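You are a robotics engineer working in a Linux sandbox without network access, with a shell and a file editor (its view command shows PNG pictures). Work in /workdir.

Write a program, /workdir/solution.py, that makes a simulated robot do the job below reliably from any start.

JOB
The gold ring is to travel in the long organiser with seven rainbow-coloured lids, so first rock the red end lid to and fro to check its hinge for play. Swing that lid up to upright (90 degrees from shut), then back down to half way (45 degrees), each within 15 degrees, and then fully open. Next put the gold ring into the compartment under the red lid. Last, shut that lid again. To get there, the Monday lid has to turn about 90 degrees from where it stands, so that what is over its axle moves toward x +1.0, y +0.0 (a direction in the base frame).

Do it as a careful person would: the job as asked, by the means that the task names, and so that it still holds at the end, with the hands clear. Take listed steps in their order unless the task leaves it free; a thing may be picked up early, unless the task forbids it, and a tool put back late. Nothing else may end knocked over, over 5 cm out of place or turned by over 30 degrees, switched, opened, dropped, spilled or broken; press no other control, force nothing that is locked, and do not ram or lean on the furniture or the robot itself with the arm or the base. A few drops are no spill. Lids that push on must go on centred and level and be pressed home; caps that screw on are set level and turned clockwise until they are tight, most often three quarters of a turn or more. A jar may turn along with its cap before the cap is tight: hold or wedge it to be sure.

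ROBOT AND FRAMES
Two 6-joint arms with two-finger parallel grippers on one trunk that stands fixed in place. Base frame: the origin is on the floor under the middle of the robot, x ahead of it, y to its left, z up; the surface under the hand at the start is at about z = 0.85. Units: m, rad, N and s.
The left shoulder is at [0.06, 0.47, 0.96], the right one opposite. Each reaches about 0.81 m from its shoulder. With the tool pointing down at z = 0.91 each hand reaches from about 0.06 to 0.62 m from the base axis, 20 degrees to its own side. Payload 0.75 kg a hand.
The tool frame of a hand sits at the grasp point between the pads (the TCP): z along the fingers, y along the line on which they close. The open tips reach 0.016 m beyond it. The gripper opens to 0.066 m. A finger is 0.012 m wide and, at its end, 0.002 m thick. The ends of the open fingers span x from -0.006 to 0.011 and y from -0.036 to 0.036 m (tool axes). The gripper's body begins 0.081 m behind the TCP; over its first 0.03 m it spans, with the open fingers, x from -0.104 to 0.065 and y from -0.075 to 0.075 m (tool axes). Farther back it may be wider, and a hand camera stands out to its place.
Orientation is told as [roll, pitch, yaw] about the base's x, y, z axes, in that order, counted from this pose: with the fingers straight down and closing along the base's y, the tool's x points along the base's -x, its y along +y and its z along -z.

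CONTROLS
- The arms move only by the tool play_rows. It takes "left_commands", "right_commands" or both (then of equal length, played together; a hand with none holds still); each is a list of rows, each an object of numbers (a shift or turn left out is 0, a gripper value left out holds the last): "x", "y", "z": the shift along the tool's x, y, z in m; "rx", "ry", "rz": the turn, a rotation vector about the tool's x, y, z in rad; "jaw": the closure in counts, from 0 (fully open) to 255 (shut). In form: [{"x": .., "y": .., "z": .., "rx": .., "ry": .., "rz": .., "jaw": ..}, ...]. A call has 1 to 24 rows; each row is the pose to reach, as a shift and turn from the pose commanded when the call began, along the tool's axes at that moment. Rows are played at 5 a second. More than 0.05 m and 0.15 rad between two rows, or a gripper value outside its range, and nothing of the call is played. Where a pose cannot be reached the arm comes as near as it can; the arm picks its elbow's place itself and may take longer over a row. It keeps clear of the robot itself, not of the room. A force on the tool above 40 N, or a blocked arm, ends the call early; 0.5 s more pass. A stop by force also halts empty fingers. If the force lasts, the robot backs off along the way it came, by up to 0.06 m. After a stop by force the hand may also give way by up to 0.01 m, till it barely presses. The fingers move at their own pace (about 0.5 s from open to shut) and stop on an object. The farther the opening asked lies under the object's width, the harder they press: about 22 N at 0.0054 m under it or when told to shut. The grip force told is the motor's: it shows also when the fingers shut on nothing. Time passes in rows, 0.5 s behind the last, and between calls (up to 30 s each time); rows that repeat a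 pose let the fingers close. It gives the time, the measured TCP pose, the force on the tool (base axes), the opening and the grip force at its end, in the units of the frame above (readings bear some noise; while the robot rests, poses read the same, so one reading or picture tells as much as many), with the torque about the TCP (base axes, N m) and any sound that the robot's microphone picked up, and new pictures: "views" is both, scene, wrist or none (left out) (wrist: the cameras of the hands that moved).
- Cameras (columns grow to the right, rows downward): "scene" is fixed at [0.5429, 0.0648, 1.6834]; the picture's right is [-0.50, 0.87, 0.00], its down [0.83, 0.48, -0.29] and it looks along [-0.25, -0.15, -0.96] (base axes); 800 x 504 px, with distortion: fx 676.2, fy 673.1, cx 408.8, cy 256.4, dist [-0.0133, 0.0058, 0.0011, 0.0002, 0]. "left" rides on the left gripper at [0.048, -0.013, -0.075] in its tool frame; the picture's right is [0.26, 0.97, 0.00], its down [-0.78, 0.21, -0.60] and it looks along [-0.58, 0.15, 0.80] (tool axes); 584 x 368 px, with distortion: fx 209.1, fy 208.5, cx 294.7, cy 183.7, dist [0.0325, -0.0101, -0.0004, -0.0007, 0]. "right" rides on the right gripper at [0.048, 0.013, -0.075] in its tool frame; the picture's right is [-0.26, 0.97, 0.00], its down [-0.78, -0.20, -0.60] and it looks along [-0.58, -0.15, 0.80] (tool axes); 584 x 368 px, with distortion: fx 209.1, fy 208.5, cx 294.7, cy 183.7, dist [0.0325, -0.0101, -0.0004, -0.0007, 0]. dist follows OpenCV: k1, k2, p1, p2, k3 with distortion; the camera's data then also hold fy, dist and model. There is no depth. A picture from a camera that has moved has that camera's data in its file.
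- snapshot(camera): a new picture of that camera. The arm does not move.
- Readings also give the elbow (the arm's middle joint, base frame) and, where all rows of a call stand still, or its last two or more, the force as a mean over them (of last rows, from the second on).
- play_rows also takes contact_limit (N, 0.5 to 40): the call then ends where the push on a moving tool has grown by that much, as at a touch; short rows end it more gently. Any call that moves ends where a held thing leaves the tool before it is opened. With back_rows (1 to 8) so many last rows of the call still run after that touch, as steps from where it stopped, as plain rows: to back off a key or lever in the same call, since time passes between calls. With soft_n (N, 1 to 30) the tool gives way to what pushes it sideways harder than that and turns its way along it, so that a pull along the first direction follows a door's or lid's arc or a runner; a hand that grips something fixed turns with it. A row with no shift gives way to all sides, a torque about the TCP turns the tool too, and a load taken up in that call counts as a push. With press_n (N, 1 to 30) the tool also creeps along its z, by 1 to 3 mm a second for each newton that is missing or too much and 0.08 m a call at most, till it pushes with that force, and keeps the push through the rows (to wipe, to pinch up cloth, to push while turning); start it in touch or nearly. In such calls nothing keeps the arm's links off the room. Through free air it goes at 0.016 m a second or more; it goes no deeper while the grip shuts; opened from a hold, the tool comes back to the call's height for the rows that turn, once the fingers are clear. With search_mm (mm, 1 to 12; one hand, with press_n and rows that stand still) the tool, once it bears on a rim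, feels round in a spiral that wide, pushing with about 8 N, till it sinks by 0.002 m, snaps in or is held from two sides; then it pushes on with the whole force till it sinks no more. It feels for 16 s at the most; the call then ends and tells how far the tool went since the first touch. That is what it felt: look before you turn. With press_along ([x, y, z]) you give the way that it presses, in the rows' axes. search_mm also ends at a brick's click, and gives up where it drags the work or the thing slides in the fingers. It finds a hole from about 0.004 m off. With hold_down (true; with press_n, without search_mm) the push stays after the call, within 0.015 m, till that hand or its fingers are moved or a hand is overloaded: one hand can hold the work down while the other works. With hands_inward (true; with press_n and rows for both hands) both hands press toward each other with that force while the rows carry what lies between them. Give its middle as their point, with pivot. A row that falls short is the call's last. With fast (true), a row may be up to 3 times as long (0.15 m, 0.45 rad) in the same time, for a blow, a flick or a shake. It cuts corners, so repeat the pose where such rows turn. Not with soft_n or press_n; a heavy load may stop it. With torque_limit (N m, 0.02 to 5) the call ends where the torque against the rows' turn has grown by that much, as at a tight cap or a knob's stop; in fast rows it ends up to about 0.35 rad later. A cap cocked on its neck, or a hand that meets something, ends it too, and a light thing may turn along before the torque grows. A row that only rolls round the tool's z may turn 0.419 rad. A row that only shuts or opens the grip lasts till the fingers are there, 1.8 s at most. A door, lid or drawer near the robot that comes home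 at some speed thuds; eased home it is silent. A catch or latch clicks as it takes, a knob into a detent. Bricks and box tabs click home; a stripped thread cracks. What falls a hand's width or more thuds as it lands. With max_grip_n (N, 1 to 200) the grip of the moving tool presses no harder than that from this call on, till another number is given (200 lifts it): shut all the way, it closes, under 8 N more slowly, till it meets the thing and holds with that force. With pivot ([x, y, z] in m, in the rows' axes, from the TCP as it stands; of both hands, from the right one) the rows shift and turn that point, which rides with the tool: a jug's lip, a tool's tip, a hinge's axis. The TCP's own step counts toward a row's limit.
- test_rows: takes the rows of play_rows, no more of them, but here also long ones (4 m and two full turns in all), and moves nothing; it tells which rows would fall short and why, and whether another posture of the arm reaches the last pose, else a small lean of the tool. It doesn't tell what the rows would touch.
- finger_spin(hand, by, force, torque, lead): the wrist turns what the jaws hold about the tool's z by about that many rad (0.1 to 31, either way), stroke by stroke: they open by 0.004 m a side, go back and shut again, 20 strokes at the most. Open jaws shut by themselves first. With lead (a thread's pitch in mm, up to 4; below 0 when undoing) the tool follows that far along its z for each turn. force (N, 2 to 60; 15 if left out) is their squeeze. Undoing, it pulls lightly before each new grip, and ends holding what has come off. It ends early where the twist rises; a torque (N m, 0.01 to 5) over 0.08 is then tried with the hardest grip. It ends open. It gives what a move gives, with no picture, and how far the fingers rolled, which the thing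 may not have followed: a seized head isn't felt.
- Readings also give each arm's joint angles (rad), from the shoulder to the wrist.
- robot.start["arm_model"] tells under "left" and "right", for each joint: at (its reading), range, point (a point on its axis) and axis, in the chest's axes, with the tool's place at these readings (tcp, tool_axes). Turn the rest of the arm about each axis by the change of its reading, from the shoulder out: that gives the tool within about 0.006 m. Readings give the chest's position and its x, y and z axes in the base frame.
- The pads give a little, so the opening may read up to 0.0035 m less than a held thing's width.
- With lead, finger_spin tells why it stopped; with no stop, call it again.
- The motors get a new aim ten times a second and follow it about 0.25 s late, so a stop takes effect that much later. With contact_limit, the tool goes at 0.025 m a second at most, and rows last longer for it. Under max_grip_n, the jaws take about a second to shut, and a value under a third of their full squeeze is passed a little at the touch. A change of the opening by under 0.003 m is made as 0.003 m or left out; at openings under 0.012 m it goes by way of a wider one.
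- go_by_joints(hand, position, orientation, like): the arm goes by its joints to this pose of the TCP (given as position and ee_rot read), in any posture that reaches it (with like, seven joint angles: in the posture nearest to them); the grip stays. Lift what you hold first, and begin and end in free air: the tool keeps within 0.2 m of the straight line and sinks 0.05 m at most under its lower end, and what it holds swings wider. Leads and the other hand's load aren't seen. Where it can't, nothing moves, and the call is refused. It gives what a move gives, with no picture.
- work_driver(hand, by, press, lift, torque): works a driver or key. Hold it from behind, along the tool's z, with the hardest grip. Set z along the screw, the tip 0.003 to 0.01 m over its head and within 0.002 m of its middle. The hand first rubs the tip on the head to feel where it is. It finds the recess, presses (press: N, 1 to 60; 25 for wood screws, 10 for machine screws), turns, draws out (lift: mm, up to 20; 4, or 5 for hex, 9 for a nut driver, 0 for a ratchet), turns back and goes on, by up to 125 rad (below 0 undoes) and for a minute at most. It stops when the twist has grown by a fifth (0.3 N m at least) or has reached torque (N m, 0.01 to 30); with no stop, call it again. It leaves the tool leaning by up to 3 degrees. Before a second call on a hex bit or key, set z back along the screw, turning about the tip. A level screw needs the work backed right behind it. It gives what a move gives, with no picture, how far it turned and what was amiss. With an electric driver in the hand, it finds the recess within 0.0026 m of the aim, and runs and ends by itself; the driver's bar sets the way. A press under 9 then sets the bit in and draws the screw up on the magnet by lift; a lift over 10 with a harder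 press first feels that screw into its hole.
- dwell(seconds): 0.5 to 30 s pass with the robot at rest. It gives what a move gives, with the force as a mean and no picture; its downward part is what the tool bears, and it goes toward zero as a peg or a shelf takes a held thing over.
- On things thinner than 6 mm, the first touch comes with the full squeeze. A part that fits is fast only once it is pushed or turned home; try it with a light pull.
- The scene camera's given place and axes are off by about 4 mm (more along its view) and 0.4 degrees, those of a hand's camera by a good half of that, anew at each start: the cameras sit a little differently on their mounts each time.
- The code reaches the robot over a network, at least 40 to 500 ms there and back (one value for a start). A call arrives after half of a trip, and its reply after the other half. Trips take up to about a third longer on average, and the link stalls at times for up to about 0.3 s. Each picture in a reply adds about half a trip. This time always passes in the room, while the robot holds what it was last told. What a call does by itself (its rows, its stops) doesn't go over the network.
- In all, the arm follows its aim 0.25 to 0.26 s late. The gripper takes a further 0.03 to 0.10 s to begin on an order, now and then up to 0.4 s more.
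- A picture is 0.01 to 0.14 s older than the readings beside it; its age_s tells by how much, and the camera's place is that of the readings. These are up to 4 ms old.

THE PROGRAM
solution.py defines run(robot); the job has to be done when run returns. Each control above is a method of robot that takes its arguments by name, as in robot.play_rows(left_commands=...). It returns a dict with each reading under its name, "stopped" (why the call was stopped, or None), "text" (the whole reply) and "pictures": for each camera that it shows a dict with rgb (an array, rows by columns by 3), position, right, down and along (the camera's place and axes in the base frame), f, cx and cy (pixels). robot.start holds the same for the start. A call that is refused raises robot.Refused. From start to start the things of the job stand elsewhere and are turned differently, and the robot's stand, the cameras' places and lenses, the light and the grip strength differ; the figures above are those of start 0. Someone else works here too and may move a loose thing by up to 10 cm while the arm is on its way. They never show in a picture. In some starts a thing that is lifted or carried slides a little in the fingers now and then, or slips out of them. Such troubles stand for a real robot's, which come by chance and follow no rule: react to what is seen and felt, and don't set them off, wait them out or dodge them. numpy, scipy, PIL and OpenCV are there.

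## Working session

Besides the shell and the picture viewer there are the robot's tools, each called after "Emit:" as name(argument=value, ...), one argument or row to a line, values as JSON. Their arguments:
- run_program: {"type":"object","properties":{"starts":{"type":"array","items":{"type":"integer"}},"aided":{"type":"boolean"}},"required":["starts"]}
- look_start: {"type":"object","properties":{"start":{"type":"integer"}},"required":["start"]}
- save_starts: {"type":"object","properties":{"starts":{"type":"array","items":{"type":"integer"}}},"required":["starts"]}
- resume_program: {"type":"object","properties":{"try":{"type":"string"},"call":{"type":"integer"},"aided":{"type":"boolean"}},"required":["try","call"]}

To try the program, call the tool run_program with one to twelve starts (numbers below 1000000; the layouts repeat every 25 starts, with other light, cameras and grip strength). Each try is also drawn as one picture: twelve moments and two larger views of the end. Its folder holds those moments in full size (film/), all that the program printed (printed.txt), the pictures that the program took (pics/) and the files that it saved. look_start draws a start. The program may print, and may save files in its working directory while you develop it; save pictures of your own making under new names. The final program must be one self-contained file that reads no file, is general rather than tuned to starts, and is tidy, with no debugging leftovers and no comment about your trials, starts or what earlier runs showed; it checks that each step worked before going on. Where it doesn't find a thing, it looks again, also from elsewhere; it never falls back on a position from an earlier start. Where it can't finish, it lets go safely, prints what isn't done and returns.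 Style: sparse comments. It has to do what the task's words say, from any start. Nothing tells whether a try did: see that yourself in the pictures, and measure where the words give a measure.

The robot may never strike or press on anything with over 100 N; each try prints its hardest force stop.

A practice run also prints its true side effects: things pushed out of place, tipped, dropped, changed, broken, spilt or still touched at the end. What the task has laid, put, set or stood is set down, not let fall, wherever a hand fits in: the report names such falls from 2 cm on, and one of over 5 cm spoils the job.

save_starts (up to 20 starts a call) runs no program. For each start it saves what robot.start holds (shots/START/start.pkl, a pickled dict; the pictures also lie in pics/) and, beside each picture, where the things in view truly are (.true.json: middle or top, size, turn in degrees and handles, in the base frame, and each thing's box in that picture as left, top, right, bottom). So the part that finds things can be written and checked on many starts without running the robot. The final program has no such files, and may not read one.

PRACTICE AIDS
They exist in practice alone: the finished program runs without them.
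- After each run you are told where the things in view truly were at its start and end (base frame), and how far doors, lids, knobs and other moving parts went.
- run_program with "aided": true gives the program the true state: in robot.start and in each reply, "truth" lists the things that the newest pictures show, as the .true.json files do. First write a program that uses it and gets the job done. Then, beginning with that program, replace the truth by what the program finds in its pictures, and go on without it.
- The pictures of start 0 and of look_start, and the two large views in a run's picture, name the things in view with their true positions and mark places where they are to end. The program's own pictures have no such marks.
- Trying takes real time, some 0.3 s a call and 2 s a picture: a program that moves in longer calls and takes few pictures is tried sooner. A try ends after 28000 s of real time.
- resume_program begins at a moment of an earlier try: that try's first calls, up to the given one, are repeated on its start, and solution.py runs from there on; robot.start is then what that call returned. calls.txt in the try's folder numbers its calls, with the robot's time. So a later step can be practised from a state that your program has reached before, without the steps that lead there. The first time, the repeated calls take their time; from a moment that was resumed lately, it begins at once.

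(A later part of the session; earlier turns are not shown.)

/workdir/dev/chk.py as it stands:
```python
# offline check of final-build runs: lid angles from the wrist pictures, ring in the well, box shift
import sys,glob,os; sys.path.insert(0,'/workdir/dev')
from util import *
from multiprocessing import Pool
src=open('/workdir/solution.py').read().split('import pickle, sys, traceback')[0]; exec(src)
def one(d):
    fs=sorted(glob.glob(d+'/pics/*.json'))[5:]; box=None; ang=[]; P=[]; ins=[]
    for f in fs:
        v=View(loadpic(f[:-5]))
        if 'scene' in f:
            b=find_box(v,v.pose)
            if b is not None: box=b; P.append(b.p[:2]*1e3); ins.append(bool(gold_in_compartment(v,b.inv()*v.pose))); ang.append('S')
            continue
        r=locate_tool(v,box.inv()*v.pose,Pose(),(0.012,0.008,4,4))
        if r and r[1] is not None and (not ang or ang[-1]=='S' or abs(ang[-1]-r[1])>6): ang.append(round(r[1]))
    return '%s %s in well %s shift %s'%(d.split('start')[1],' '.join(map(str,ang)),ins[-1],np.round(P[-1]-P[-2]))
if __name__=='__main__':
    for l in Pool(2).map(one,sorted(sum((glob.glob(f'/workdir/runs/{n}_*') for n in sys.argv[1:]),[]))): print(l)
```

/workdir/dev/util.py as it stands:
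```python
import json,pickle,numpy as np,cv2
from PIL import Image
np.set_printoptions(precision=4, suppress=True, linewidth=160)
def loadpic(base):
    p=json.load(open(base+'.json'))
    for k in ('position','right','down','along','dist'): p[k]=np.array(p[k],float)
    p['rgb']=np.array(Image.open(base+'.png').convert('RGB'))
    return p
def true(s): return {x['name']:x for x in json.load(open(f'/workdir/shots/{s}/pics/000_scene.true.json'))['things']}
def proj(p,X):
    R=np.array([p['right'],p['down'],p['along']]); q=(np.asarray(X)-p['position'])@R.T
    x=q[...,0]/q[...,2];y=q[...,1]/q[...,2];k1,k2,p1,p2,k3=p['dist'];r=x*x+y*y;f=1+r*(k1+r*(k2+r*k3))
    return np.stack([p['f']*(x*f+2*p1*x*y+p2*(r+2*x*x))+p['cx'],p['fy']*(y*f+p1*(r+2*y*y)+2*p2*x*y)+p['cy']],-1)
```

View /workdir/dev/v4027b.png

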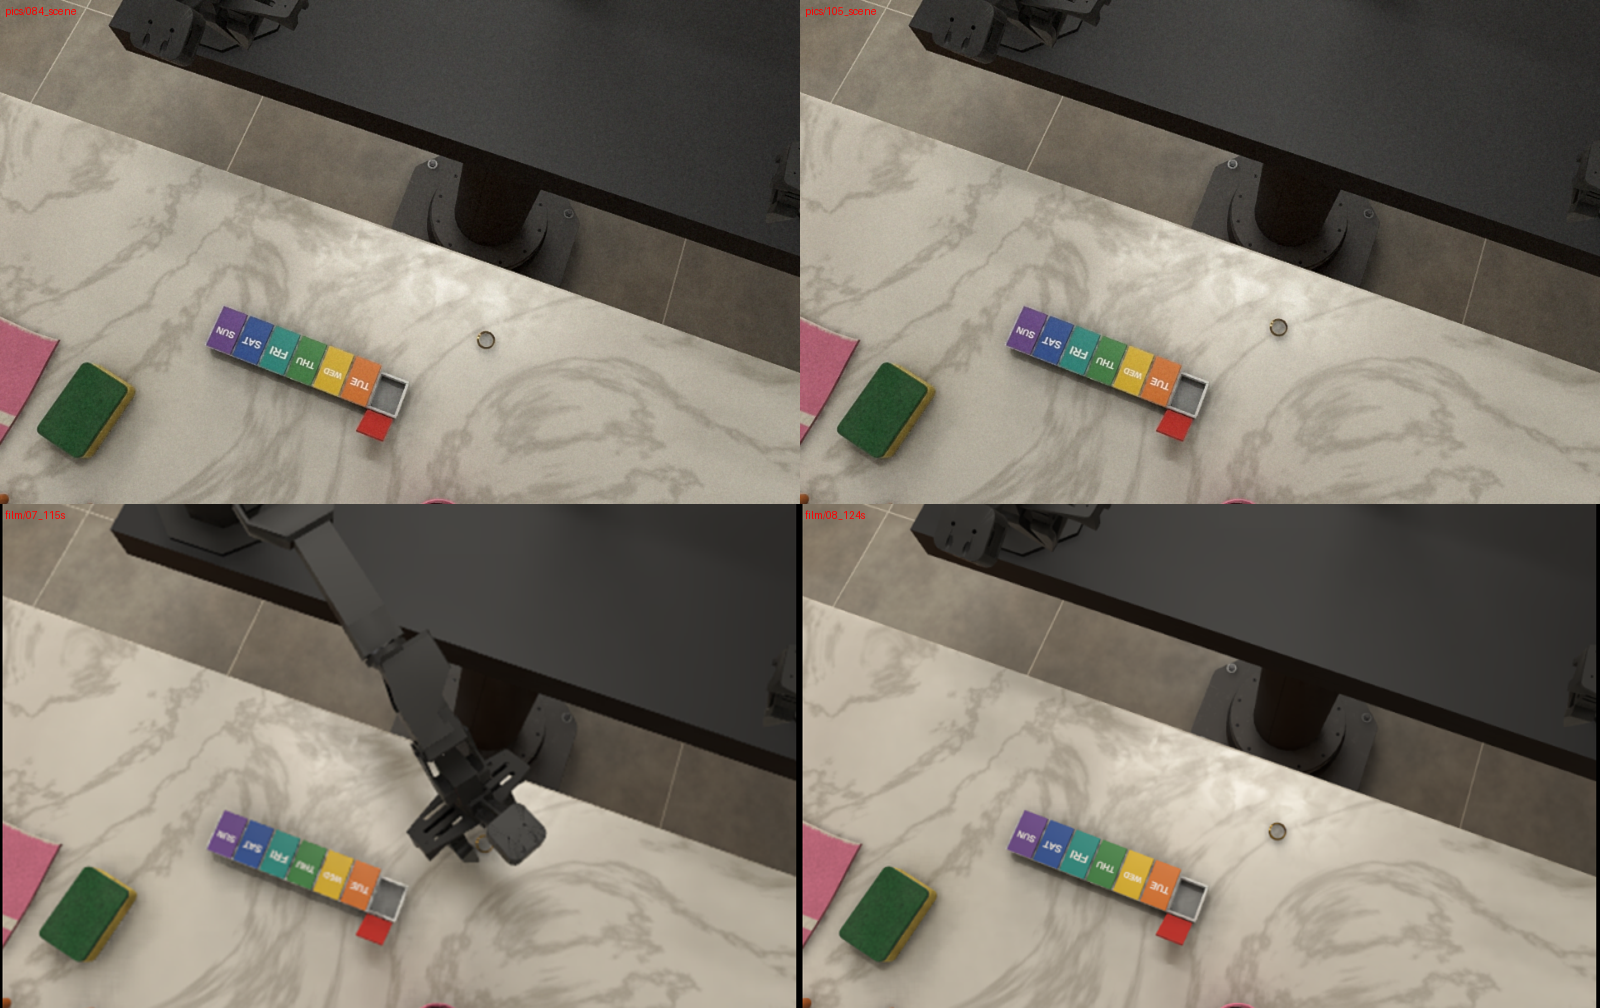

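Emit:
run_program(
  starts=[4036,4037,4038,4039,4040,4041,4042,4043,4044,4045,4046,4047],
)

```text
start 4036: the program ran to its end; ended at 182 s after 113 calls; force stops 0; side effects: none; picture: runs/054_start4036/film.png
truly, at the start (base frame, m): Monday lid middle [0.477, -0.086, 0.876], turned to -0.0 degrees (shut 0.0, open 120.0); gold ring middle [0.384, -0.096, 0.853], turned -163.0 degrees; Monday compartment top [0.48, -0.086, 0.853], turned -90.0 degrees; Friday lid middle [0.477, -0.225, 0.876], turned to -0.0 degrees (shut 0.0, open 120.0); Saturday lid middle [0.477, -0.259, 0.876], turned to -0.0 degrees (shut 0.0, open 120.0); Thursday lid middle [0.477, -0.19, 0.876], turned to -0.0 degrees (shut 0.0, open 120.0); Sunday lid middle [0.477, -0.294, 0.876], turned to -0.0 degrees (shut 0.0, open 120.0); Wednesday lid middle [0.477, -0.155, 0.876], turned to -0.0 degrees (shut 0.0, open 120.0); weekly pill organiser middle [0.48, -0.19, 0.862], turned -90.0 degrees; Tuesday lid middle [0.477, -0.121, 0.876], turned to -0.0 degrees (shut 0.0, open 120.0); travel bottle cap middle [0.61, 0.13, 0.968], turned -80.0 degrees; mixing cup middle [0.6, 0.02, 0.885], turned -90.0 degrees; travel bottle middle [0.61, 0.13, 0.911], turned -80.0 degrees; sponge middle [0.62, -0.41, 0.866]; vitamin caplet middle [0.693, -0.145, 0.857], turned -90.0 degrees; vitamin caplet middle [0.693, -0.12, 0.857], turned -90.0 degrees
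truly, at the end (base frame, m): Monday lid middle [0.48, -0.08, 0.876], turned to -0.0 degrees (shut 0.0, open 120.0); gold ring middle [0.484, -0.075, 0.856], turned -142.0 degrees; Monday compartment top [0.483, -0.08, 0.853], turned -90.0 degrees; Sunday lid middle [0.48, -0.287, 0.876], turned to -0.0 degrees (shut 0.0, open 120.0); Saturday lid middle [0.48, -0.253, 0.876], turned to -0.0 degrees (shut 0.0, open 120.0); Friday lid middle [0.48, -0.218, 0.876], turned to -0.0 degrees (shut 0.0, open 120.0); Thursday lid middle [0.48, -0.184, 0.876], turned to -0.0 degrees (shut 0.0, open 120.0); weekly pill organiser middle [0.483, -0.184, 0.862], turned -90.0 degrees; Wednesday lid middle [0.48, -0.149, 0.876], turned to -0.0 degrees (shut 0.0, open 120.0); Tuesday lid middle [0.48, -0.114, 0.876], turned to -0.0 degrees (shut 0.0, open 120.0); measuring jug middle [0.63, 0.28, 0.922], turned 110.0 degrees; travel bottle cap middle [0.61, 0.13, 0.968], turned -80.0 degrees; sponge middle [0.62, -0.41, 0.866]; travel bottle middle [0.61, 0.13, 0.911], turned -80.0 degrees
truly, parts that move: Monday lid turns from 0 (shut) to 120 (open) degrees: -0 at the start, -0 to 120 on the way, -0 at the end; Friday lid turns from 0 (shut) to 120 (open) degrees: -0 at the start, -0 to -0 on the way, -0 at the end; Saturday lid turns from 0 (shut) to 120 (open) degrees: -0 at the start, -0 to -0 on the way, -0 at the end; Thursday lid turns from 0 (shut) to 120 (open) degrees: -0 at the start, -0 to -0 on the way, -0 at the end; Sunday lid turns from 0 (shut) to 120 (open) degrees: -0 at the start, -0 to -0 on the way, -0 at the end; Wednesday lid turns from 0 (shut) to 120 (open) degrees: -0 at the start, -0 to -0 on the way, -0 at the end; Tuesday lid turns from 0 (shut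) to 120 (open) degrees: -0 at the start, -0 to -0 on the way, -0 at the end
Done.

start 4037: the program ran to its end; ended at 189 s after 123 calls; force stops 0; side effects: none; picture: runs/054_start4037/film.png
truly, at the start (base frame, m): Monday lid middle [0.477, -0.086, 0.876], turned to -0.0 degrees (shut 0.0, open 120.0); gold ring middle [0.421, -0.072, 0.853], turned -28.0 degrees; Monday compartment top [0.48, -0.086, 0.853], turned -90.0 degrees; Thursday lid middle [0.477, -0.19, 0.876], turned to -0.0 degrees (shut 0.0, open 120.0); Friday lid middle [0.477, -0.225, 0.876], turned to -0.0 degrees (shut 0.0, open 120.0); Wednesday lid middle [0.477, -0.156, 0.876], turned to -0.0 degrees (shut 0.0, open 120.0); Saturday lid middle [0.477, -0.259, 0.876], turned to -0.0 degrees (shut 0.0, open 120.0); Tuesday lid middle [0.477, -0.121, 0.876], turned to -0.0 degrees (shut 0.0, open 120.0); weekly pill organiser middle [0.48, -0.19, 0.862], turned -90.0 degrees; Sunday lid middle [0.477, -0.294, 0.876], turned to -0.0 degrees (shut 0.0, open 120.0); travel bottle cap middle [0.61, 0.13, 0.968], turned -80.0 degrees; mixing cup middle [0.6, 0.02, 0.885], turned -90.0 degrees; travel bottle middle [0.61, 0.13, 0.911], turned -80.0 degrees; sponge middle [0.62, -0.41, 0.866]; vitamin caplet middle [0.693, -0.145, 0.857], turned -90.0 degrees; vitamin caplet middle [0.693, -0.12, 0.857], turned -90.0 degrees
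truly, at the end (base frame, m): Monday lid middle [0.477, -0.083, 0.876], turned to -0.0 degrees (shut 0.0, open 120.0); gold ring middle [0.482, -0.079, 0.856], turned 57.0 degrees; Monday compartment top [0.48, -0.083, 0.853], turned -90.0 degrees; Sunday lid middle [0.477, -0.29, 0.876], turned to -0.0 degrees (shut 0.0, open 120.0); Saturday lid middle [0.477, -0.255, 0.876], turned to -0.0 degrees (shut 0.0, open 120.0); Friday lid middle [0.477, -0.221, 0.876], turned to -0.0 degrees (shut 0.0, open 120.0); Thursday lid middle [0.477, -0.186, 0.876], turned to -0.0 degrees (shut 0.0, open 120.0); Wednesday lid middle [0.477, -0.152, 0.876], turned to -0.0 degrees (shut 0.0, open 120.0); weekly pill organiser middle [0.48, -0.186, 0.862], turned -90.0 degrees; Tuesday lid middle [0.477, -0.117, 0.876], turned to -0.0 degrees (shut 0.0, open 120.0); travel bottle cap middle [0.61, 0.13, 0.968], turned -80.0 degrees; measuring jug middle [0.63, 0.28, 0.922], turned 110.0 degrees; sponge middle [0.62, -0.41, 0.866]; travel bottle middle [0.61, 0.13, 0.911], turned -80.0 degrees; silver ring middle [0.61, 0.422, 0.857], turned -90.0 degrees
truly, parts that move: Monday lid turns from 0 (shut) to 120 (open) degrees: -0 at the start, -0 to 120 on the way, -0 at the end; Thursday lid turns from 0 (shut) to 120 (open) degrees: -0 at the start, -0 to -0 on the way, -0 at the end; Friday lid turns from 0 (shut) to 120 (open) degrees: -0 at the start, -0 to -0 on the way, -0 at the end; Wednesday lid turns from 0 (shut) to 120 (open) degrees: -0 at the start, -0 to -0 on the way, -0 at the end; Saturday lid turns from 0 (shut) to 120 (open) degrees: -0 at the start, -0 to -0 on the way, -0 at the end; Tuesday lid turns from 0 (shut) to 120 (open) degrees: -0 at the start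, -0 to -0 on the way, -0 at the end; Sunday lid turns from 0 (shut) to 120 (open) degrees: -0 at the start, -0 to -0 on the way, -0 at the end
Done.

start 4038: the program ran to its end; ended at 274 s after 153 calls; force stops 0; side effects: none; picture: runs/054_start4038/film.png
truly, at the start (base frame, m): Monday lid middle [0.527, -0.036, 0.876], turned to -0.0 degrees (shut 0.0, open 120.0); gold ring middle [0.368, -0.011, 0.853], turned 109.0 degrees; Monday compartment top [0.53, -0.036, 0.853], turned -90.0 degrees; Sunday lid middle [0.527, -0.244, 0.876], turned to -0.0 degrees (shut 0.0, open 120.0); Saturday lid middle [0.527, -0.209, 0.876], turned to -0.0 degrees (shut 0.0, open 120.0); Friday lid middle [0.527, -0.175, 0.876], turned to -0.0 degrees (shut 0.0, open 120.0); Thursday lid middle [0.527, -0.14, 0.876], turned to -0.0 degrees (shut 0.0, open 120.0); Wednesday lid middle [0.527, -0.105, 0.876], turned to -0.0 degrees (shut 0.0, open 120.0); weekly pill organiser middle [0.53, -0.14, 0.862], turned -90.0 degrees; Tuesday lid middle [0.527, -0.071, 0.876], turned to -0.0 degrees (shut 0.0, open 120.0); sponge middle [0.67, -0.36, 0.866]; travel bottle cap middle [0.66, 0.18, 0.968], turned -80.0 degrees; mixing cup middle [0.65, 0.07, 0.885], turned -90.0 degrees; travel bottle middle [0.66, 0.18, 0.911], turned -80.0 degrees; vitamin caplet middle [0.743, -0.095, 0.857], turned -90.0 degrees; rechargeable battery middle [0.772, -0.312, 0.875], turned 50.0 degrees
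truly, at the end (base frame, m): Monday lid middle [0.532, -0.031, 0.876], turned to -0.0 degrees (shut 0.0, open 120.0); gold ring middle [0.537, -0.029, 0.856], turned 107.0 degrees; Monday compartment top [0.535, -0.031, 0.853], turned -91.0 degrees; Sunday lid middle [0.528, -0.238, 0.876], turned to -0.0 degrees (shut 0.0, open 120.0); Saturday lid middle [0.529, -0.203, 0.876], turned to -0.0 degrees (shut 0.0, open 120.0); Friday lid middle [0.53, -0.169, 0.876], turned to -0.0 degrees (shut 0.0, open 120.0); Thursday lid middle [0.53, -0.134, 0.876], turned to -0.0 degrees (shut 0.0, open 120.0); weekly pill organiser middle [0.533, -0.134, 0.862], turned -91.0 degrees; Wednesday lid middle [0.531, -0.1, 0.876], turned to -0.0 degrees (shut 0.0, open 120.0); Tuesday lid middle [0.531, -0.065, 0.876], turned to -0.0 degrees (shut 0.0, open 120.0); travel bottle cap middle [0.66, 0.18, 0.968], turned -80.0 degrees
truly, parts that move: Monday lid turns from 0 (shut) to 120 (open) degrees: -0 at the start, -0 to 120 on the way, -0 at the end; Sunday lid turns from 0 (shut) to 120 (open) degrees: -0 at the start, -0 to -0 on the way, -0 at the end; Saturday lid turns from 0 (shut) to 120 (open) degrees: -0 at the start, -0 to -0 on the way, -0 at the end; Friday lid turns from 0 (shut) to 120 (open) degrees: -0 at the start, -0 to -0 on the way, -0 at the end; Thursday lid turns from 0 (shut) to 120 (open) degrees: -0 at the start, -0 to -0 on the way, -0 at the end; Wednesday lid turns from 0 (shut) to 120 (open) degrees: -0 at the start, -0 to -0 on the way, -0 at the end; Tuesday lid turns from 0 (shut) to 120 (open) degrees: -0 at the start, -0 to -0 on the way, -0 at the end; hand wash bottle pump slides from 0 (shut) to 12 (open) mm: -0 at the start, -0 to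 -0 on the way, -0 at the end
Done.

start 4039: the program ran to its end; ended at 191 s after 122 calls; force stops 0; side effects: none; picture: runs/054_start4039/film.png
truly, at the start (base frame, m): Monday lid middle [0.477, 0.014, 0.876], turned to -0.0 degrees (shut 0.0, open 120.0); gold ring middle [0.312, 0.002, 0.853], turned -9.0 degrees; Monday compartment top [0.48, 0.014, 0.853], turned -90.0 degrees; Friday lid middle [0.477, -0.125, 0.876], turned to -0.0 degrees (shut 0.0, open 120.0); Thursday lid middle [0.477, -0.09, 0.876], turned to -0.0 degrees (shut 0.0, open 120.0); Saturday lid middle [0.477, -0.159, 0.876], turned to -0.0 degrees (shut 0.0, open 120.0); Wednesday lid middle [0.477, -0.055, 0.876], turned to -0.0 degrees (shut 0.0, open 120.0); Sunday lid middle [0.477, -0.194, 0.876], turned to -0.0 degrees (shut 0.0, open 120.0); Tuesday lid middle [0.477, -0.021, 0.876], turned to -0.0 degrees (shut 0.0, open 120.0); weekly pill organiser middle [0.48, -0.09, 0.862], turned -90.0 degrees; travel bottle cap middle [0.61, 0.23, 0.968], turned -80.0 degrees; mixing cup middle [0.6, 0.12, 0.885], turned -90.0 degrees; travel bottle middle [0.61, 0.23, 0.911], turned -80.0 degrees
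truly, at the end (base frame, m): Monday lid middle [0.483, 0.014, 0.876], turned to -0.0 degrees (shut 0.0, open 120.0); Monday compartment top [0.486, 0.013, 0.853], turned -91.0 degrees; Sunday lid middle [0.478, -0.194, 0.876], turned to -0.0 degrees (shut 0.0, open 120.0); Saturday lid middle [0.479, -0.159, 0.876], turned to -0.0 degrees (shut 0.0, open 120.0); Friday lid middle [0.48, -0.125, 0.876], turned to -0.0 degrees (shut 0.0, open 120.0); Thursday lid middle [0.481, -0.09, 0.876], turned to -0.0 degrees (shut 0.0, open 120.0); weekly pill organiser middle [0.484, -0.09, 0.862], turned -91.0 degrees; travel bottle cap middle [0.61, 0.23, 0.968], turned -80.0 degrees; Wednesday lid middle [0.481, -0.056, 0.876], turned to -0.0 degrees (shut 0.0, open 120.0); travel bottle middle [0.61, 0.23, 0.911], turned -80.0 degrees; Tuesday lid middle [0.482, -0.021, 0.876], turned to -0.0 degrees (shut 0.0, open 120.0); sponge middle [0.62, -0.31, 0.866]; measuring jug middle [0.63, 0.38, 0.922], turned 110.0 degrees; mixing cup middle [0.6, 0.12, 0.885], turned -90.0 degrees
truly, parts that move: Monday lid turns from 0 (shut) to 120 (open) degrees: -0 at the start, -0 to 120 on the way, -0 at the end; Friday lid turns from 0 (shut) to 120 (open) degrees: -0 at the start, -0 to -0 on the way, -0 at the end; Thursday lid turns from 0 (shut) to 120 (open) degrees: -0 at the start, -0 to -0 on the way, -0 at the end; Saturday lid turns from 0 (shut) to 120 (open) degrees: -0 at the start, -0 to -0 on the way, -0 at the end; Wednesday lid turns from 0 (shut) to 120 (open) degrees: -0 at the start, -0 to -0 on the way, -0 at the end; Sunday lid turns from 0 (shut) to 120 (open) degrees: -0 at the start, -0 to -0 on the way, -0 at the end; Tuesday lid turns from 0 (shut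) to 120 (open) degrees: -0 at the start, -0 to -0 on the way, -0 at the end
Done.

start 4040: the program ran to its end; ended at 187 s after 117 calls; force stops 0; side effects: none; picture: runs/054_start4040/film.png
truly, at the start (base frame, m): Monday lid middle [0.527, -0.036, 0.876], turned to -0.0 degrees (shut 0.0, open 120.0); gold ring middle [0.477, -0.009, 0.853], turned 62.0 degrees; Monday compartment top [0.53, -0.036, 0.853], turned -90.0 degrees; Thursday lid middle [0.527, -0.14, 0.876], turned to -0.0 degrees (shut 0.0, open 120.0); Wednesday lid middle [0.527, -0.106, 0.876], turned to -0.0 degrees (shut 0.0, open 120.0); Friday lid middle [0.527, -0.175, 0.876], turned to -0.0 degrees (shut 0.0, open 120.0); Tuesday lid middle [0.527, -0.071, 0.876], turned to -0.0 degrees (shut 0.0, open 120.0); Saturday lid middle [0.527, -0.209, 0.876], turned to -0.0 degrees (shut 0.0, open 120.0); weekly pill organiser middle [0.53, -0.14, 0.862], turned -90.0 degrees; Sunday lid middle [0.527, -0.244, 0.876], turned to -0.0 degrees (shut 0.0, open 120.0); travel bottle cap middle [0.66, 0.18, 0.968], turned -80.0 degrees; mixing cup middle [0.65, 0.07, 0.885], turned -90.0 degrees; travel bottle middle [0.66, 0.18, 0.911], turned -80.0 degrees
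truly, at the end (base frame, m): Monday lid middle [0.532, -0.034, 0.876], turned to -0.0 degrees (shut 0.0, open 120.0); gold ring middle [0.536, -0.035, 0.856], turned 107.0 degrees; Monday compartment top [0.535, -0.034, 0.853], turned -92.0 degrees; Sunday lid middle [0.527, -0.241, 0.876], turned to -0.0 degrees (shut 0.0, open 120.0); Saturday lid middle [0.527, -0.207, 0.876], turned to -0.0 degrees (shut 0.0, open 120.0); Friday lid middle [0.528, -0.172, 0.876], turned to -0.0 degrees (shut 0.0, open 120.0); Thursday lid middle [0.529, -0.138, 0.876], turned to -0.0 degrees (shut 0.0, open 120.0); weekly pill organiser middle [0.533, -0.138, 0.862], turned -92.0 degrees; Wednesday lid middle [0.53, -0.103, 0.876], turned to -0.0 degrees (shut 0.0, open 120.0); Tuesday lid middle [0.531, -0.069, 0.876], turned to -0.0 degrees (shut 0.0, open 120.0); travel bottle cap middle [0.66, 0.18, 0.968], turned -80.0 degrees
truly, parts that move: Monday lid turns from 0 (shut) to 120 (open) degrees: -0 at the start, -0 to 120 on the way, -0 at the end; Thursday lid turns from 0 (shut) to 120 (open) degrees: -0 at the start, -0 to -0 on the way, -0 at the end; Wednesday lid turns from 0 (shut) to 120 (open) degrees: -0 at the start, -0 to -0 on the way, -0 at the end; Friday lid turns from 0 (shut) to 120 (open) degrees: -0 at the start, -0 to -0 on the way, -0 at the end; Tuesday lid turns from 0 (shut) to 120 (open) degrees: -0 at the start, -0 to -0 on the way, -0 at the end; Saturday lid turns from 0 (shut) to 120 (open) degrees: -0 at the start, -0 to -0 on the way, -0 at the end; Sunday lid turns from 0 (shut) to 120 (open) degrees: -0 at the start, -0 to -0 on the way, -0 at the end
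Done.

start 4041: the program ran to its end; ended at 175 s after 130 calls; force stops 0; side effects: none; picture: runs/054_start4041/film.png
truly, at the start (base frame, m): Monday lid middle [0.477, 0.014, 0.876], turned to -0.0 degrees (shut 0.0, open 120.0); gold ring middle [0.458, 0.077, 0.853], turned -62.0 degrees; Monday compartment top [0.48, 0.014, 0.853], turned -90.0 degrees; Friday lid middle [0.477, -0.125, 0.876], turned to -0.0 degrees (shut 0.0, open 120.0); Saturday lid middle [0.477, -0.159, 0.876], turned to -0.0 degrees (shut 0.0, open 120.0); Thursday lid middle [0.477, -0.09, 0.876], turned to -0.0 degrees (shut 0.0, open 120.0); Sunday lid middle [0.477, -0.194, 0.876], turned to -0.0 degrees (shut 0.0, open 120.0); Wednesday lid middle [0.477, -0.055, 0.876], turned to -0.0 degrees (shut 0.0, open 120.0); weekly pill organiser middle [0.48, -0.09, 0.862], turned -90.0 degrees; Tuesday lid middle [0.477, -0.021, 0.876], turned to -0.0 degrees (shut 0.0, open 120.0); travel bottle cap middle [0.61, 0.23, 0.968], turned -80.0 degrees; mixing cup middle [0.6, 0.12, 0.885], turned -90.0 degrees; sponge middle [0.62, -0.31, 0.866]; travel bottle middle [0.61, 0.23, 0.911], turned -80.0 degrees; vitamin caplet middle [0.693, -0.045, 0.857], turned -90.0 degrees; vitamin caplet middle [0.693, -0.02, 0.857], turned -90.0 degrees
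truly, at the end (base frame, m): Monday lid middle [0.478, 0.017, 0.876], turned to -0.0 degrees (shut 0.0, open 120.0); Monday compartment top [0.482, 0.017, 0.853], turned -90.0 degrees; Sunday lid middle [0.477, -0.19, 0.876], turned to -0.0 degrees (shut 0.0, open 120.0); Saturday lid middle [0.477, -0.156, 0.876], turned to -0.0 degrees (shut 0.0, open 120.0); Friday lid middle [0.477, -0.121, 0.876], turned to -0.0 degrees (shut 0.0, open 120.0); Thursday lid middle [0.478, -0.087, 0.876], turned to -0.0 degrees (shut 0.0, open 120.0); weekly pill organiser middle [0.481, -0.087, 0.862], turned -90.0 degrees; travel bottle cap middle [0.61, 0.23, 0.968], turned -80.0 degrees; Wednesday lid middle [0.478, -0.052, 0.876], turned to -0.0 degrees (shut 0.0, open 120.0); travel bottle middle [0.61, 0.23, 0.911], turned -80.0 degrees; Tuesday lid middle [0.478, -0.017, 0.876], turned to -0.0 degrees (shut 0.0, open 120.0); measuring jug middle [0.63, 0.38, 0.922], turned 110.0 degrees; sponge middle [0.62, -0.31, 0.866]; mixing cup middle [0.6, 0.12, 0.885], turned -90.0 degrees
truly, parts that move: Monday lid turns from 0 (shut) to 120 (open) degrees: -0 at the start, -0 to 120 on the way, -0 at the end; Friday lid turns from 0 (shut) to 120 (open) degrees: -0 at the start, -0 to -0 on the way, -0 at the end; Saturday lid turns from 0 (shut) to 120 (open) degrees: -0 at the start, -0 to -0 on the way, -0 at the end; Thursday lid turns from 0 (shut) to 120 (open) degrees: -0 at the start, -0 to -0 on the way, -0 at the end; Sunday lid turns from 0 (shut) to 120 (open) degrees: -0 at the start, -0 to -0 on the way, -0 at the end; Wednesday lid turns from 0 (shut) to 120 (open) degrees: -0 at the start, -0 to -0 on the way, -0 at the end; Tuesday lid turns from 0 (shut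) to 120 (open) degrees: -0 at the start, -0 to -0 on the way, -0 at the end; hand wash bottle pump slides from 0 (shut) to 12 (open) mm: -0 at the start, -0 to -0 on the way, -0 at the end
Done.

start 4042: the program ran to its end; ended at 180 s after 119 calls; force stops 0; side effects: none; picture: runs/054_start4042/film.png
truly, at the start (base frame, m): Monday lid middle [0.527, 0.014, 0.876], turned to -0.0 degrees (shut 0.0, open 120.0); gold ring middle [0.523, 0.136, 0.853], turned -21.0 degrees; Monday compartment top [0.53, 0.014, 0.853], turned -90.0 degrees; Thursday lid middle [0.527, -0.09, 0.876], turned to -0.0 degrees (shut 0.0, open 120.0); Friday lid middle [0.527, -0.125, 0.876], turned to -0.0 degrees (shut 0.0, open 120.0); Wednesday lid middle [0.527, -0.056, 0.876], turned to -0.0 degrees (shut 0.0, open 120.0); Saturday lid middle [0.527, -0.159, 0.876], turned to -0.0 degrees (shut 0.0, open 120.0); Tuesday lid middle [0.527, -0.021, 0.876], turned to -0.0 degrees (shut 0.0, open 120.0); Sunday lid middle [0.527, -0.194, 0.876], turned to -0.0 degrees (shut 0.0, open 120.0); weekly pill organiser middle [0.53, -0.09, 0.862], turned -90.0 degrees; travel bottle cap middle [0.66, 0.23, 0.968], turned -80.0 degrees; travel bottle middle [0.66, 0.23, 0.911], turned -80.0 degrees; mixing cup middle [0.65, 0.12, 0.885], turned -90.0 degrees
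truly, at the end (base frame, m): Monday lid middle [0.533, 0.015, 0.876], turned to -0.0 degrees (shut 0.0, open 120.0); Monday compartment top [0.536, 0.015, 0.853], turned -91.0 degrees; Sunday lid middle [0.53, -0.192, 0.876], turned to -0.0 degrees (shut 0.0, open 120.0); Saturday lid middle [0.531, -0.157, 0.876], turned to -0.0 degrees (shut 0.0, open 120.0); Friday lid middle [0.531, -0.123, 0.876], turned to -0.0 degrees (shut 0.0, open 120.0); Thursday lid middle [0.532, -0.088, 0.876], turned to -0.0 degrees (shut 0.0, open 120.0); weekly pill organiser middle [0.535, -0.088, 0.862], turned -91.0 degrees; Wednesday lid middle [0.532, -0.054, 0.876], turned to -0.0 degrees (shut 0.0, open 120.0); Tuesday lid middle [0.533, -0.019, 0.876], turned to -0.0 degrees (shut 0.0, open 120.0); travel bottle middle [0.66, 0.23, 0.911], turned -80.0 degrees
truly, parts that move: Monday lid turns from 0 (shut) to 120 (open) degrees: -0 at the start, -0 to 120 on the way, -0 at the end; Thursday lid turns from 0 (shut) to 120 (open) degrees: -0 at the start, -0 to -0 on the way, -0 at the end; Friday lid turns from 0 (shut) to 120 (open) degrees: -0 at the start, -0 to -0 on the way, -0 at the end; Wednesday lid turns from 0 (shut) to 120 (open) degrees: -0 at the start, -0 to -0 on the way, -0 at the end; Saturday lid turns from 0 (shut) to 120 (open) degrees: -0 at the start, -0 to -0 on the way, -0 at the end; Tuesday lid turns from 0 (shut) to 120 (open) degrees: -0 at the start, -0 to -0 on the way, -0 at the end; Sunday lid turns from 0 (shut) to 120 (open) degrees: -0 at the start, -0 to -0 on the way, -0 at the end; hand wash bottle pump slides from 0 (shut) to 12 (open) mm: -0 at the start, -0 to -0 on the way, -0 at the end
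Done.

start 4043: the program ran to its end; ended at 194 s after 123 calls; force stops 0; side effects: none; picture: runs/054_start4043/film.png
truly, at the start (base frame, m): Monday lid middle [0.477, -0.036, 0.876], turned to -0.0 degrees (shut 0.0, open 120.0); gold ring middle [0.346, -0.13, 0.853], turned 153.0 degrees; Monday compartment top [0.48, -0.036, 0.853], turned -90.0 degrees; Friday lid middle [0.477, -0.175, 0.876], turned to -0.0 degrees (shut 0.0, open 120.0); Saturday lid middle [0.477, -0.209, 0.876], turned to -0.0 degrees (shut 0.0, open 120.0); Thursday lid middle [0.477, -0.14, 0.876], turned to -0.0 degrees (shut 0.0, open 120.0); Sunday lid middle [0.477, -0.244, 0.876], turned to -0.0 degrees (shut 0.0, open 120.0); Wednesday lid middle [0.477, -0.106, 0.876], turned to -0.0 degrees (shut 0.0, open 120.0); weekly pill organiser middle [0.48, -0.14, 0.862], turned -90.0 degrees; Tuesday lid middle [0.477, -0.071, 0.876], turned to -0.0 degrees (shut 0.0, open 120.0); travel bottle cap middle [0.61, 0.18, 0.968], turned -80.0 degrees; travel bottle middle [0.61, 0.18, 0.911], turned -80.0 degrees; mixing cup middle [0.6, 0.07, 0.885], turned -90.0 degrees; measuring jug middle [0.63, 0.33, 0.922], turned 110.0 degrees; hand wash bottle pump middle [0.715, 0.08, 1.009], slid to -0.0 (shut 0.0, open 0.012); lavender oil bottle cap middle [0.73, 0.18, 0.963], turned -90.0 degrees
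truly, at the end (base frame, m): Monday lid middle [0.48, -0.037, 0.876], turned to -0.0 degrees (shut 0.0, open 120.0); gold ring middle [0.487, -0.036, 0.856], turned 157.0 degrees; Monday compartment top [0.483, -0.037, 0.853], turned -90.0 degrees; Sunday lid middle [0.479, -0.244, 0.876], turned to -0.0 degrees (shut 0.0, open 120.0); Saturday lid middle [0.479, -0.209, 0.876], turned to -0.0 degrees (shut 0.0, open 120.0); Friday lid middle [0.479, -0.175, 0.876], turned to -0.0 degrees (shut 0.0, open 120.0); Thursday lid middle [0.479, -0.14, 0.876], turned to -0.0 degrees (shut 0.0, open 120.0); weekly pill organiser middle [0.483, -0.14, 0.862], turned -90.0 degrees; Wednesday lid middle [0.48, -0.106, 0.876], turned to -0.0 degrees (shut 0.0, open 120.0); Tuesday lid middle [0.48, -0.071, 0.876], turned to -0.0 degrees (shut 0.0, open 120.0); travel bottle middle [0.61, 0.18, 0.911], turned -80.0 degrees; sponge middle [0.62, -0.36, 0.866]
truly, parts that move: Monday lid turns from 0 (shut) to 120 (open) degrees: -0 at the start, -0 to 120 on the way, -0 at the end; Friday lid turns from 0 (shut) to 120 (open) degrees: -0 at the start, -0 to -0 on the way, -0 at the end; Saturday lid turns from 0 (shut) to 120 (open) degrees: -0 at the start, -0 to -0 on the way, -0 at the end; Thursday lid turns from 0 (shut) to 120 (open) degrees: -0 at the start, -0 to -0 on the way, -0 at the end; Sunday lid turns from 0 (shut) to 120 (open) degrees: -0 at the start, -0 to -0 on the way, -0 at the end; Wednesday lid turns from 0 (shut) to 120 (open) degrees: -0 at the start, -0 to -0 on the way, -0 at the end; Tuesday lid turns from 0 (shut) to 120 (open) degrees: -0 at the start, -0 to -0 on the way, -0 at the end; hand wash bottle pump slides from 0 (shut) to 12 (open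) mm: -0 at the start, -0 to -0 on the way, -0 at the end
Done.

start 4044: the program ran to its end; ended at 180 s after 124 calls; force stops 0; side effects: none; picture: runs/054_start4044/film.png
truly, at the start (base frame, m): Monday lid middle [0.427, 0.014, 0.876], turned to -0.0 degrees (shut 0.0, open 120.0); gold ring middle [0.318, 0.017, 0.853], turned -172.0 degrees; Monday compartment top [0.43, 0.014, 0.853], turned -90.0 degrees; Thursday lid middle [0.427, -0.09, 0.876], turned to -0.0 degrees (shut 0.0, open 120.0); Friday lid middle [0.427, -0.125, 0.876], turned to -0.0 degrees (shut 0.0, open 120.0); Wednesday lid middle [0.427, -0.056, 0.876], turned to -0.0 degrees (shut 0.0, open 120.0); Saturday lid middle [0.427, -0.159, 0.876], turned to -0.0 degrees (shut 0.0, open 120.0); Tuesday lid middle [0.427, -0.021, 0.876], turned to -0.0 degrees (shut 0.0, open 120.0); weekly pill organiser middle [0.43, -0.09, 0.862], turned -90.0 degrees; Sunday lid middle [0.427, -0.194, 0.876], turned to -0.0 degrees (shut 0.0, open 120.0); travel bottle cap middle [0.56, 0.23, 0.968], turned -80.0 degrees; mixing cup middle [0.55, 0.12, 0.885], turned -90.0 degrees; travel bottle middle [0.56, 0.23, 0.911], turned -80.0 degrees; sponge middle [0.57, -0.31, 0.866]; hand wash bottle pump middle [0.665, 0.13, 1.009], slid to -0.0 (shut 0.0, open 0.012); vitamin caplet middle [0.643, -0.045, 0.857], turned -90.0 degrees
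truly, at the end (base frame, m): Monday lid middle [0.43, 0.015, 0.876], turned to -0.0 degrees (shut 0.0, open 120.0); Monday compartment top [0.433, 0.015, 0.853], turned -91.0 degrees; Sunday lid middle [0.426, -0.192, 0.876], turned to -0.0 degrees (shut 0.0, open 120.0); Saturday lid middle [0.427, -0.158, 0.876], turned to -0.0 degrees (shut 0.0, open 120.0); Friday lid middle [0.427, -0.123, 0.876], turned to -0.0 degrees (shut 0.0, open 120.0); Thursday lid middle [0.428, -0.089, 0.876], turned to -0.0 degrees (shut 0.0, open 120.0); travel bottle cap middle [0.56, 0.23, 0.968], turned -80.0 degrees; weekly pill organiser middle [0.431, -0.089, 0.862], turned -91.0 degrees; Wednesday lid middle [0.428, -0.054, 0.876], turned to -0.0 degrees (shut 0.0, open 120.0); travel bottle middle [0.56, 0.23, 0.911], turned -80.0 degrees; measuring jug middle [0.58, 0.38, 0.922], turned 110.0 degrees; Tuesday lid middle [0.429, -0.019, 0.876], turned to -0.0 degrees (shut 0.0, open 120.0); mixing cup middle [0.55, 0.12, 0.885], turned -90.0 degrees; lavender oil bottle cap middle [0.68, 0.23, 0.963], turned -90.0 degrees
truly, parts that move: Monday lid turns from 0 (shut) to 120 (open) degrees: -0 at the start, -0 to 120 on the way, -0 at the end; Thursday lid turns from 0 (shut) to 120 (open) degrees: -0 at the start, -0 to -0 on the way, -0 at the end; Friday lid turns from 0 (shut) to 120 (open) degrees: -0 at the start, -0 to -0 on the way, -0 at the end; Wednesday lid turns from 0 (shut) to 120 (open) degrees: -0 at the start, -0 to -0 on the way, -0 at the end; Saturday lid turns from 0 (shut) to 120 (open) degrees: -0 at the start, -0 to -0 on the way, -0 at the end; Tuesday lid turns from 0 (shut) to 120 (open) degrees: -0 at the start, -0 to -0 on the way, -0 at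 the end; Sunday lid turns from 0 (shut) to 120 (open) degrees: -0 at the start, -0 to -0 on the way, -0 at the end; hand wash bottle pump slides from 0 (shut) to 12 (open) mm: -0 at the start, -0 to -0 on the way, -0 at the end
Done.

start 4045: the program ran to its end; ended at 184 s after 132 calls; force stops 0; side effects: none; picture: runs/054_start4045/film.png
truly, at the start (base frame, m): Monday lid middle [0.427, -0.036, 0.876], turned to -0.0 degrees (shut 0.0, open 120.0); gold ring middle [0.352, 0.014, 0.853], turned 68.0 degrees; Monday compartment top [0.43, -0.036, 0.853], turned -90.0 degrees; Saturday lid middle [0.427, -0.209, 0.876], turned to -0.0 degrees (shut 0.0, open 120.0); Sunday lid middle [0.427, -0.244, 0.876], turned to -0.0 degrees (shut 0.0, open 120.0); Friday lid middle [0.427, -0.175, 0.876], turned to -0.0 degrees (shut 0.0, open 120.0); Thursday lid middle [0.427, -0.14, 0.876], turned to -0.0 degrees (shut 0.0, open 120.0); Wednesday lid middle [0.427, -0.105, 0.876], turned to -0.0 degrees (shut 0.0, open 120.0); weekly pill organiser middle [0.43, -0.14, 0.862], turned -90.0 degrees; Tuesday lid middle [0.427, -0.071, 0.876], turned to -0.0 degrees (shut 0.0, open 120.0); travel bottle cap middle [0.56, 0.18, 0.968], turned -80.0 degrees; sponge middle [0.57, -0.36, 0.866]; mixing cup middle [0.55, 0.07, 0.885], turned -90.0 degrees; travel bottle middle [0.56, 0.18, 0.911], turned -80.0 degrees; vitamin caplet middle [0.643, -0.095, 0.857], turned -90.0 degrees; toothbrush head middle [0.727, -0.19, 1.023], turned -90.0 degrees
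truly, at the end (base frame, m): Monday lid middle [0.429, -0.032, 0.876], turned to -0.0 degrees (shut 0.0, open 120.0); Monday compartment top [0.432, -0.032, 0.853], turned -90.0 degrees; Sunday lid middle [0.428, -0.24, 0.876], turned to -0.0 degrees (shut 0.0, open 120.0); Saturday lid middle [0.428, -0.205, 0.876], turned to -0.0 degrees (shut 0.0, open 120.0); Friday lid middle [0.428, -0.171, 0.876], turned to -0.0 degrees (shut 0.0, open 120.0); Thursday lid middle [0.428, -0.136, 0.876], turned to -0.0 degrees (shut 0.0, open 120.0); weekly pill organiser middle [0.432, -0.136, 0.862], turned -90.0 degrees; Wednesday lid middle [0.429, -0.102, 0.876], turned to -0.0 degrees (shut 0.0, open 120.0); Tuesday lid middle [0.429, -0.067, 0.876], turned to -0.0 degrees (shut 0.0, open 120.0); travel bottle cap middle [0.56, 0.18, 0.968], turned -80.0 degrees; measuring jug middle [0.58, 0.33, 0.922], turned 110.0 degrees; travel bottle middle [0.56, 0.18, 0.911], turned -80.0 degrees; sponge middle [0.57, -0.36, 0.866]; silver ring middle [0.56, 0.472, 0.857], turned -90.0 degrees; mixing cup middle [0.55, 0.07, 0.885], turned -90.0 degrees
truly, parts that move: Monday lid turns from 0 (shut) to 120 (open) degrees: -0 at the start, -0 to 120 on the way, -0 at the end; Saturday lid turns from 0 (shut) to 120 (open) degrees: -0 at the start, -0 to -0 on the way, -0 at the end; Sunday lid turns from 0 (shut) to 120 (open) degrees: -0 at the start, -0 to -0 on the way, -0 at the end; Friday lid turns from 0 (shut) to 120 (open) degrees: -0 at the start, -0 to -0 on the way, -0 at the end; Thursday lid turns from 0 (shut) to 120 (open) degrees: -0 at the start, -0 to -0 on the way, -0 at the end; Wednesday lid turns from 0 (shut) to 120 (open) degrees: -0 at the start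, -0 to -0 on the way, -0 at the end; Tuesday lid turns from 0 (shut) to 120 (open) degrees: -0 at the start, -0 to -0 on the way, -0 at the end; hand wash bottle pump slides from 0 (shut) to 12 (open) mm: -0 at the start, -0 to -0 on the way, -0 at the end
Done.

start 4046: the program ran to its end; ended at 165 s after 110 calls; force stops 0; side effects: none; picture: runs/054_start4046/film.png
truly, at the start (base frame, m): Monday lid middle [0.427, -0.086, 0.876], turned to -0.0 degrees (shut 0.0, open 120.0); gold ring middle [0.319, -0.088, 0.853], turned -134.0 degrees; Monday compartment top [0.43, -0.086, 0.853], turned -90.0 degrees; Tuesday lid middle [0.427, -0.121, 0.876], turned to -0.0 degrees (shut 0.0, open 120.0); travel bottle cap middle [0.56, 0.13, 0.968], turned -80.0 degrees; Friday lid middle [0.427, -0.225, 0.876], turned to -0.0 degrees (shut 0.0, open 120.0); Wednesday lid middle [0.427, -0.156, 0.876], turned to -0.0 degrees (shut 0.0, open 120.0); Thursday lid middle [0.427, -0.19, 0.876], turned to -0.0 degrees (shut 0.0, open 120.0); Saturday lid middle [0.427, -0.259, 0.876], turned to -0.0 degrees (shut 0.0, open 120.0); mixing cup middle [0.55, 0.02, 0.885], turned -90.0 degrees; travel bottle middle [0.56, 0.13, 0.911], turned -80.0 degrees; Sunday lid middle [0.427, -0.294, 0.876], turned to -0.0 degrees (shut 0.0, open 120.0); weekly pill organiser middle [0.43, -0.19, 0.862], turned -90.0 degrees; hand wash bottle pump middle [0.665, 0.03, 1.009], slid to -0.0 (shut 0.0, open 0.012); measuring jug middle [0.58, 0.28, 0.922], turned 110.0 degrees; lavender oil bottle cap middle [0.68, 0.13, 0.963], turned -90.0 degrees
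truly, at the end (base frame, m): Monday lid middle [0.431, -0.084, 0.876], turned to -0.0 degrees (shut 0.0, open 120.0); gold ring middle [0.436, -0.083, 0.856], turned -139.0 degrees; Monday compartment top [0.434, -0.084, 0.853], turned -90.0 degrees; Sunday lid middle [0.43, -0.291, 0.876], turned to -0.0 degrees (shut 0.0, open 120.0); Saturday lid middle [0.43, -0.257, 0.876], turned to -0.0 degrees (shut 0.0, open 120.0); Friday lid middle [0.43, -0.222, 0.876], turned to -0.0 degrees (shut 0.0, open 120.0); Thursday lid middle [0.43, -0.188, 0.876], turned to -0.0 degrees (shut 0.0, open 120.0); weekly pill organiser middle [0.433, -0.188, 0.862], turned -90.0 degrees; Wednesday lid middle [0.43, -0.153, 0.876], turned to -0.0 degrees (shut 0.0, open 120.0); Tuesday lid middle [0.431, -0.119, 0.876], turned to -0.0 degrees (shut 0.0, open 120.0); measuring jug middle [0.58, 0.28, 0.922], turned 110.0 degrees; travel bottle cap middle [0.56, 0.13, 0.968], turned -80.0 degrees; travel bottle middle [0.56, 0.13, 0.911], turned -80.0 degrees; sponge middle [0.57, -0.41, 0.866]
truly, parts that move: Monday lid turns from 0 (shut) to 120 (open) degrees: -0 at the start, -0 to 120 on the way, -0 at the end; Tuesday lid turns from 0 (shut) to 120 (open) degrees: -0 at the start, -0 to -0 on the way, -0 at the end; Friday lid turns from 0 (shut) to 120 (open) degrees: -0 at the start, -0 to -0 on the way, -0 at the end; Wednesday lid turns from 0 (shut) to 120 (open) degrees: -0 at the start, -0 to -0 on the way, -0 at the end; Thursday lid turns from 0 (shut) to 120 (open) degrees: -0 at the start, -0 to -0 on the way, -0 at the end; Saturday lid turns from 0 (shut) to 120 (open) degrees: -0 at the start, -0 to -0 on the way, -0 at the end; Sunday lid turns from 0 (shut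) to 120 (open) degrees: -0 at the start, -0 to -0 on the way, -0 at the end; hand wash bottle pump slides from 0 (shut) to 12 (open) mm: -0 at the start, -0 to -0 on the way, -0 at the end
Done.

start 4047: the program ran to its end; ended at 199 s after 117 calls; force stops 0; side effects: none; picture: runs/054_start4047/film.png
truly, at the start (base frame, m): Monday lid middle [0.477, 0.014, 0.876], turned to -0.0 degrees (shut 0.0, open 120.0); gold ring middle [0.315, 0.027, 0.853], turned 115.0 degrees; Monday compartment top [0.48, 0.014, 0.853], turned -90.0 degrees; Friday lid middle [0.477, -0.125, 0.876], turned to -0.0 degrees (shut 0.0, open 120.0); Saturday lid middle [0.477, -0.159, 0.876], turned to -0.0 degrees (shut 0.0, open 120.0); Thursday lid middle [0.477, -0.09, 0.876], turned to -0.0 degrees (shut 0.0, open 120.0); Sunday lid middle [0.477, -0.194, 0.876], turned to -0.0 degrees (shut 0.0, open 120.0); Wednesday lid middle [0.477, -0.056, 0.876], turned to -0.0 degrees (shut 0.0, open 120.0); weekly pill organiser middle [0.48, -0.09, 0.862], turned -90.0 degrees; Tuesday lid middle [0.477, -0.021, 0.876], turned to -0.0 degrees (shut 0.0, open 120.0); sponge middle [0.62, -0.31, 0.866]; travel bottle cap middle [0.61, 0.23, 0.968], turned -80.0 degrees; mixing cup middle [0.6, 0.12, 0.885], turned -90.0 degrees; vitamin caplet middle [0.693, -0.045, 0.857], turned -90.0 degrees; travel bottle middle [0.61, 0.23, 0.911], turned -80.0 degrees; vitamin caplet middle [0.693, -0.02, 0.857], turned -90.0 degrees
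truly, at the end (base frame, m): Monday lid middle [0.478, 0.016, 0.876], turned to -0.0 degrees (shut 0.0, open 120.0); Monday compartment top [0.482, 0.016, 0.853], turned -91.0 degrees; Saturday lid middle [0.476, -0.157, 0.876], turned to -0.0 degrees (shut 0.0, open 120.0); Friday lid middle [0.477, -0.122, 0.876], turned to -0.0 degrees (shut 0.0, open 120.0); Thursday lid middle [0.477, -0.087, 0.876], turned to -0.0 degrees (shut 0.0, open 120.0); weekly pill organiser middle [0.48, -0.088, 0.862], turned -91.0 degrees; travel bottle cap middle [0.61, 0.23, 0.968], turned -80.0 degrees; Wednesday lid middle [0.477, -0.053, 0.876], turned to -0.0 degrees (shut 0.0, open 120.0); travel bottle middle [0.61, 0.23, 0.911], turned -80.0 degrees; Tuesday lid middle [0.478, -0.018, 0.876], turned to -0.0 degrees (shut 0.0, open 120.0); measuring jug middle [0.63, 0.38, 0.922], turned 110.0 degrees; mixing cup middle [0.6, 0.12, 0.885], turned -90.0 degrees
truly, parts that move: Monday lid turns from 0 (shut) to 120 (open) degrees: -0 at the start, -0 to 120 on the way, -0 at the end; Friday lid turns from 0 (shut) to 120 (open) degrees: -0 at the start, -0 to -0 on the way, -0 at the end; Saturday lid turns from 0 (shut) to 120 (open) degrees: -0 at the start, -0 to -0 on the way, -0 at the end; Thursday lid turns from 0 (shut) to 120 (open) degrees: -0 at the start, -0 to -0 on the way, -0 at the end; Sunday lid turns from 0 (shut) to 120 (open) degrees: -0 at the start, -0 to -0 on the way, -0 at the end; Wednesday lid turns from 0 (shut) to 120 (open) degrees: -0 at the start, -0 to -0 on the way, -0 at the end; Tuesday lid turns from 0 (shut) to 120 (open) degrees: -0 at the start, -0 to -0 on the way, -0 at the end
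Done.
```

```bash
cd /workdir; cmp solution.py dev/final_053.py && echo same; cat runs/054_start*/printed.txt | sort | uniq -c; cd dev; OMP_NUM_THREADS=1 timeout 560 python chk.py 054
```

```text
same
     12 Done.
4036 S S -1 9 1 52 87 43 117 S 109 119 112 S 120 5 in well True shift [1. 0.]
4037 S S 0 59 87 43 118 S 123 113 125 S 109 119 5 in well True shift [2. 0.]
4038 S S 1 50 91 46 117 S 118 S 117 5 in well True shift [-1.  1.]
4039 S S 1 64 91 45 119 S 120 S 121 9 1 in well True shift [2. 0.]
4040 S S 0 50 87 44 118 S 116 S 119 5 in well True shift [1. 0.]
4041 S S 0 70 88 47 118 S 121 S 121 10 0 in well True shift [2. 0.]
4042 S S 0 59 90 45 118 S 115 S 120 8 0 in well True shift [2. 0.]
4043 S S 0 58 90 47 118 S 116 S 121 10 0 in well True shift [1. 0.]
4044 S S 0 82 92 47 120 S 119 S 119 10 1 in well True shift [ 0. -0.]
4045 S S 0 7 0 75 85 45 118 S 115 121 S 121 13 0 in well True shift [ 0. -0.]
4046 S S 0 7 1 57 90 49 117 S 117 106 112 S 121 8 0 in well True shift [-0.  0.]
4047 S S 0 58 92 47 118 S 120 S 121 11 0 in well True shift [-0.  0.]
```

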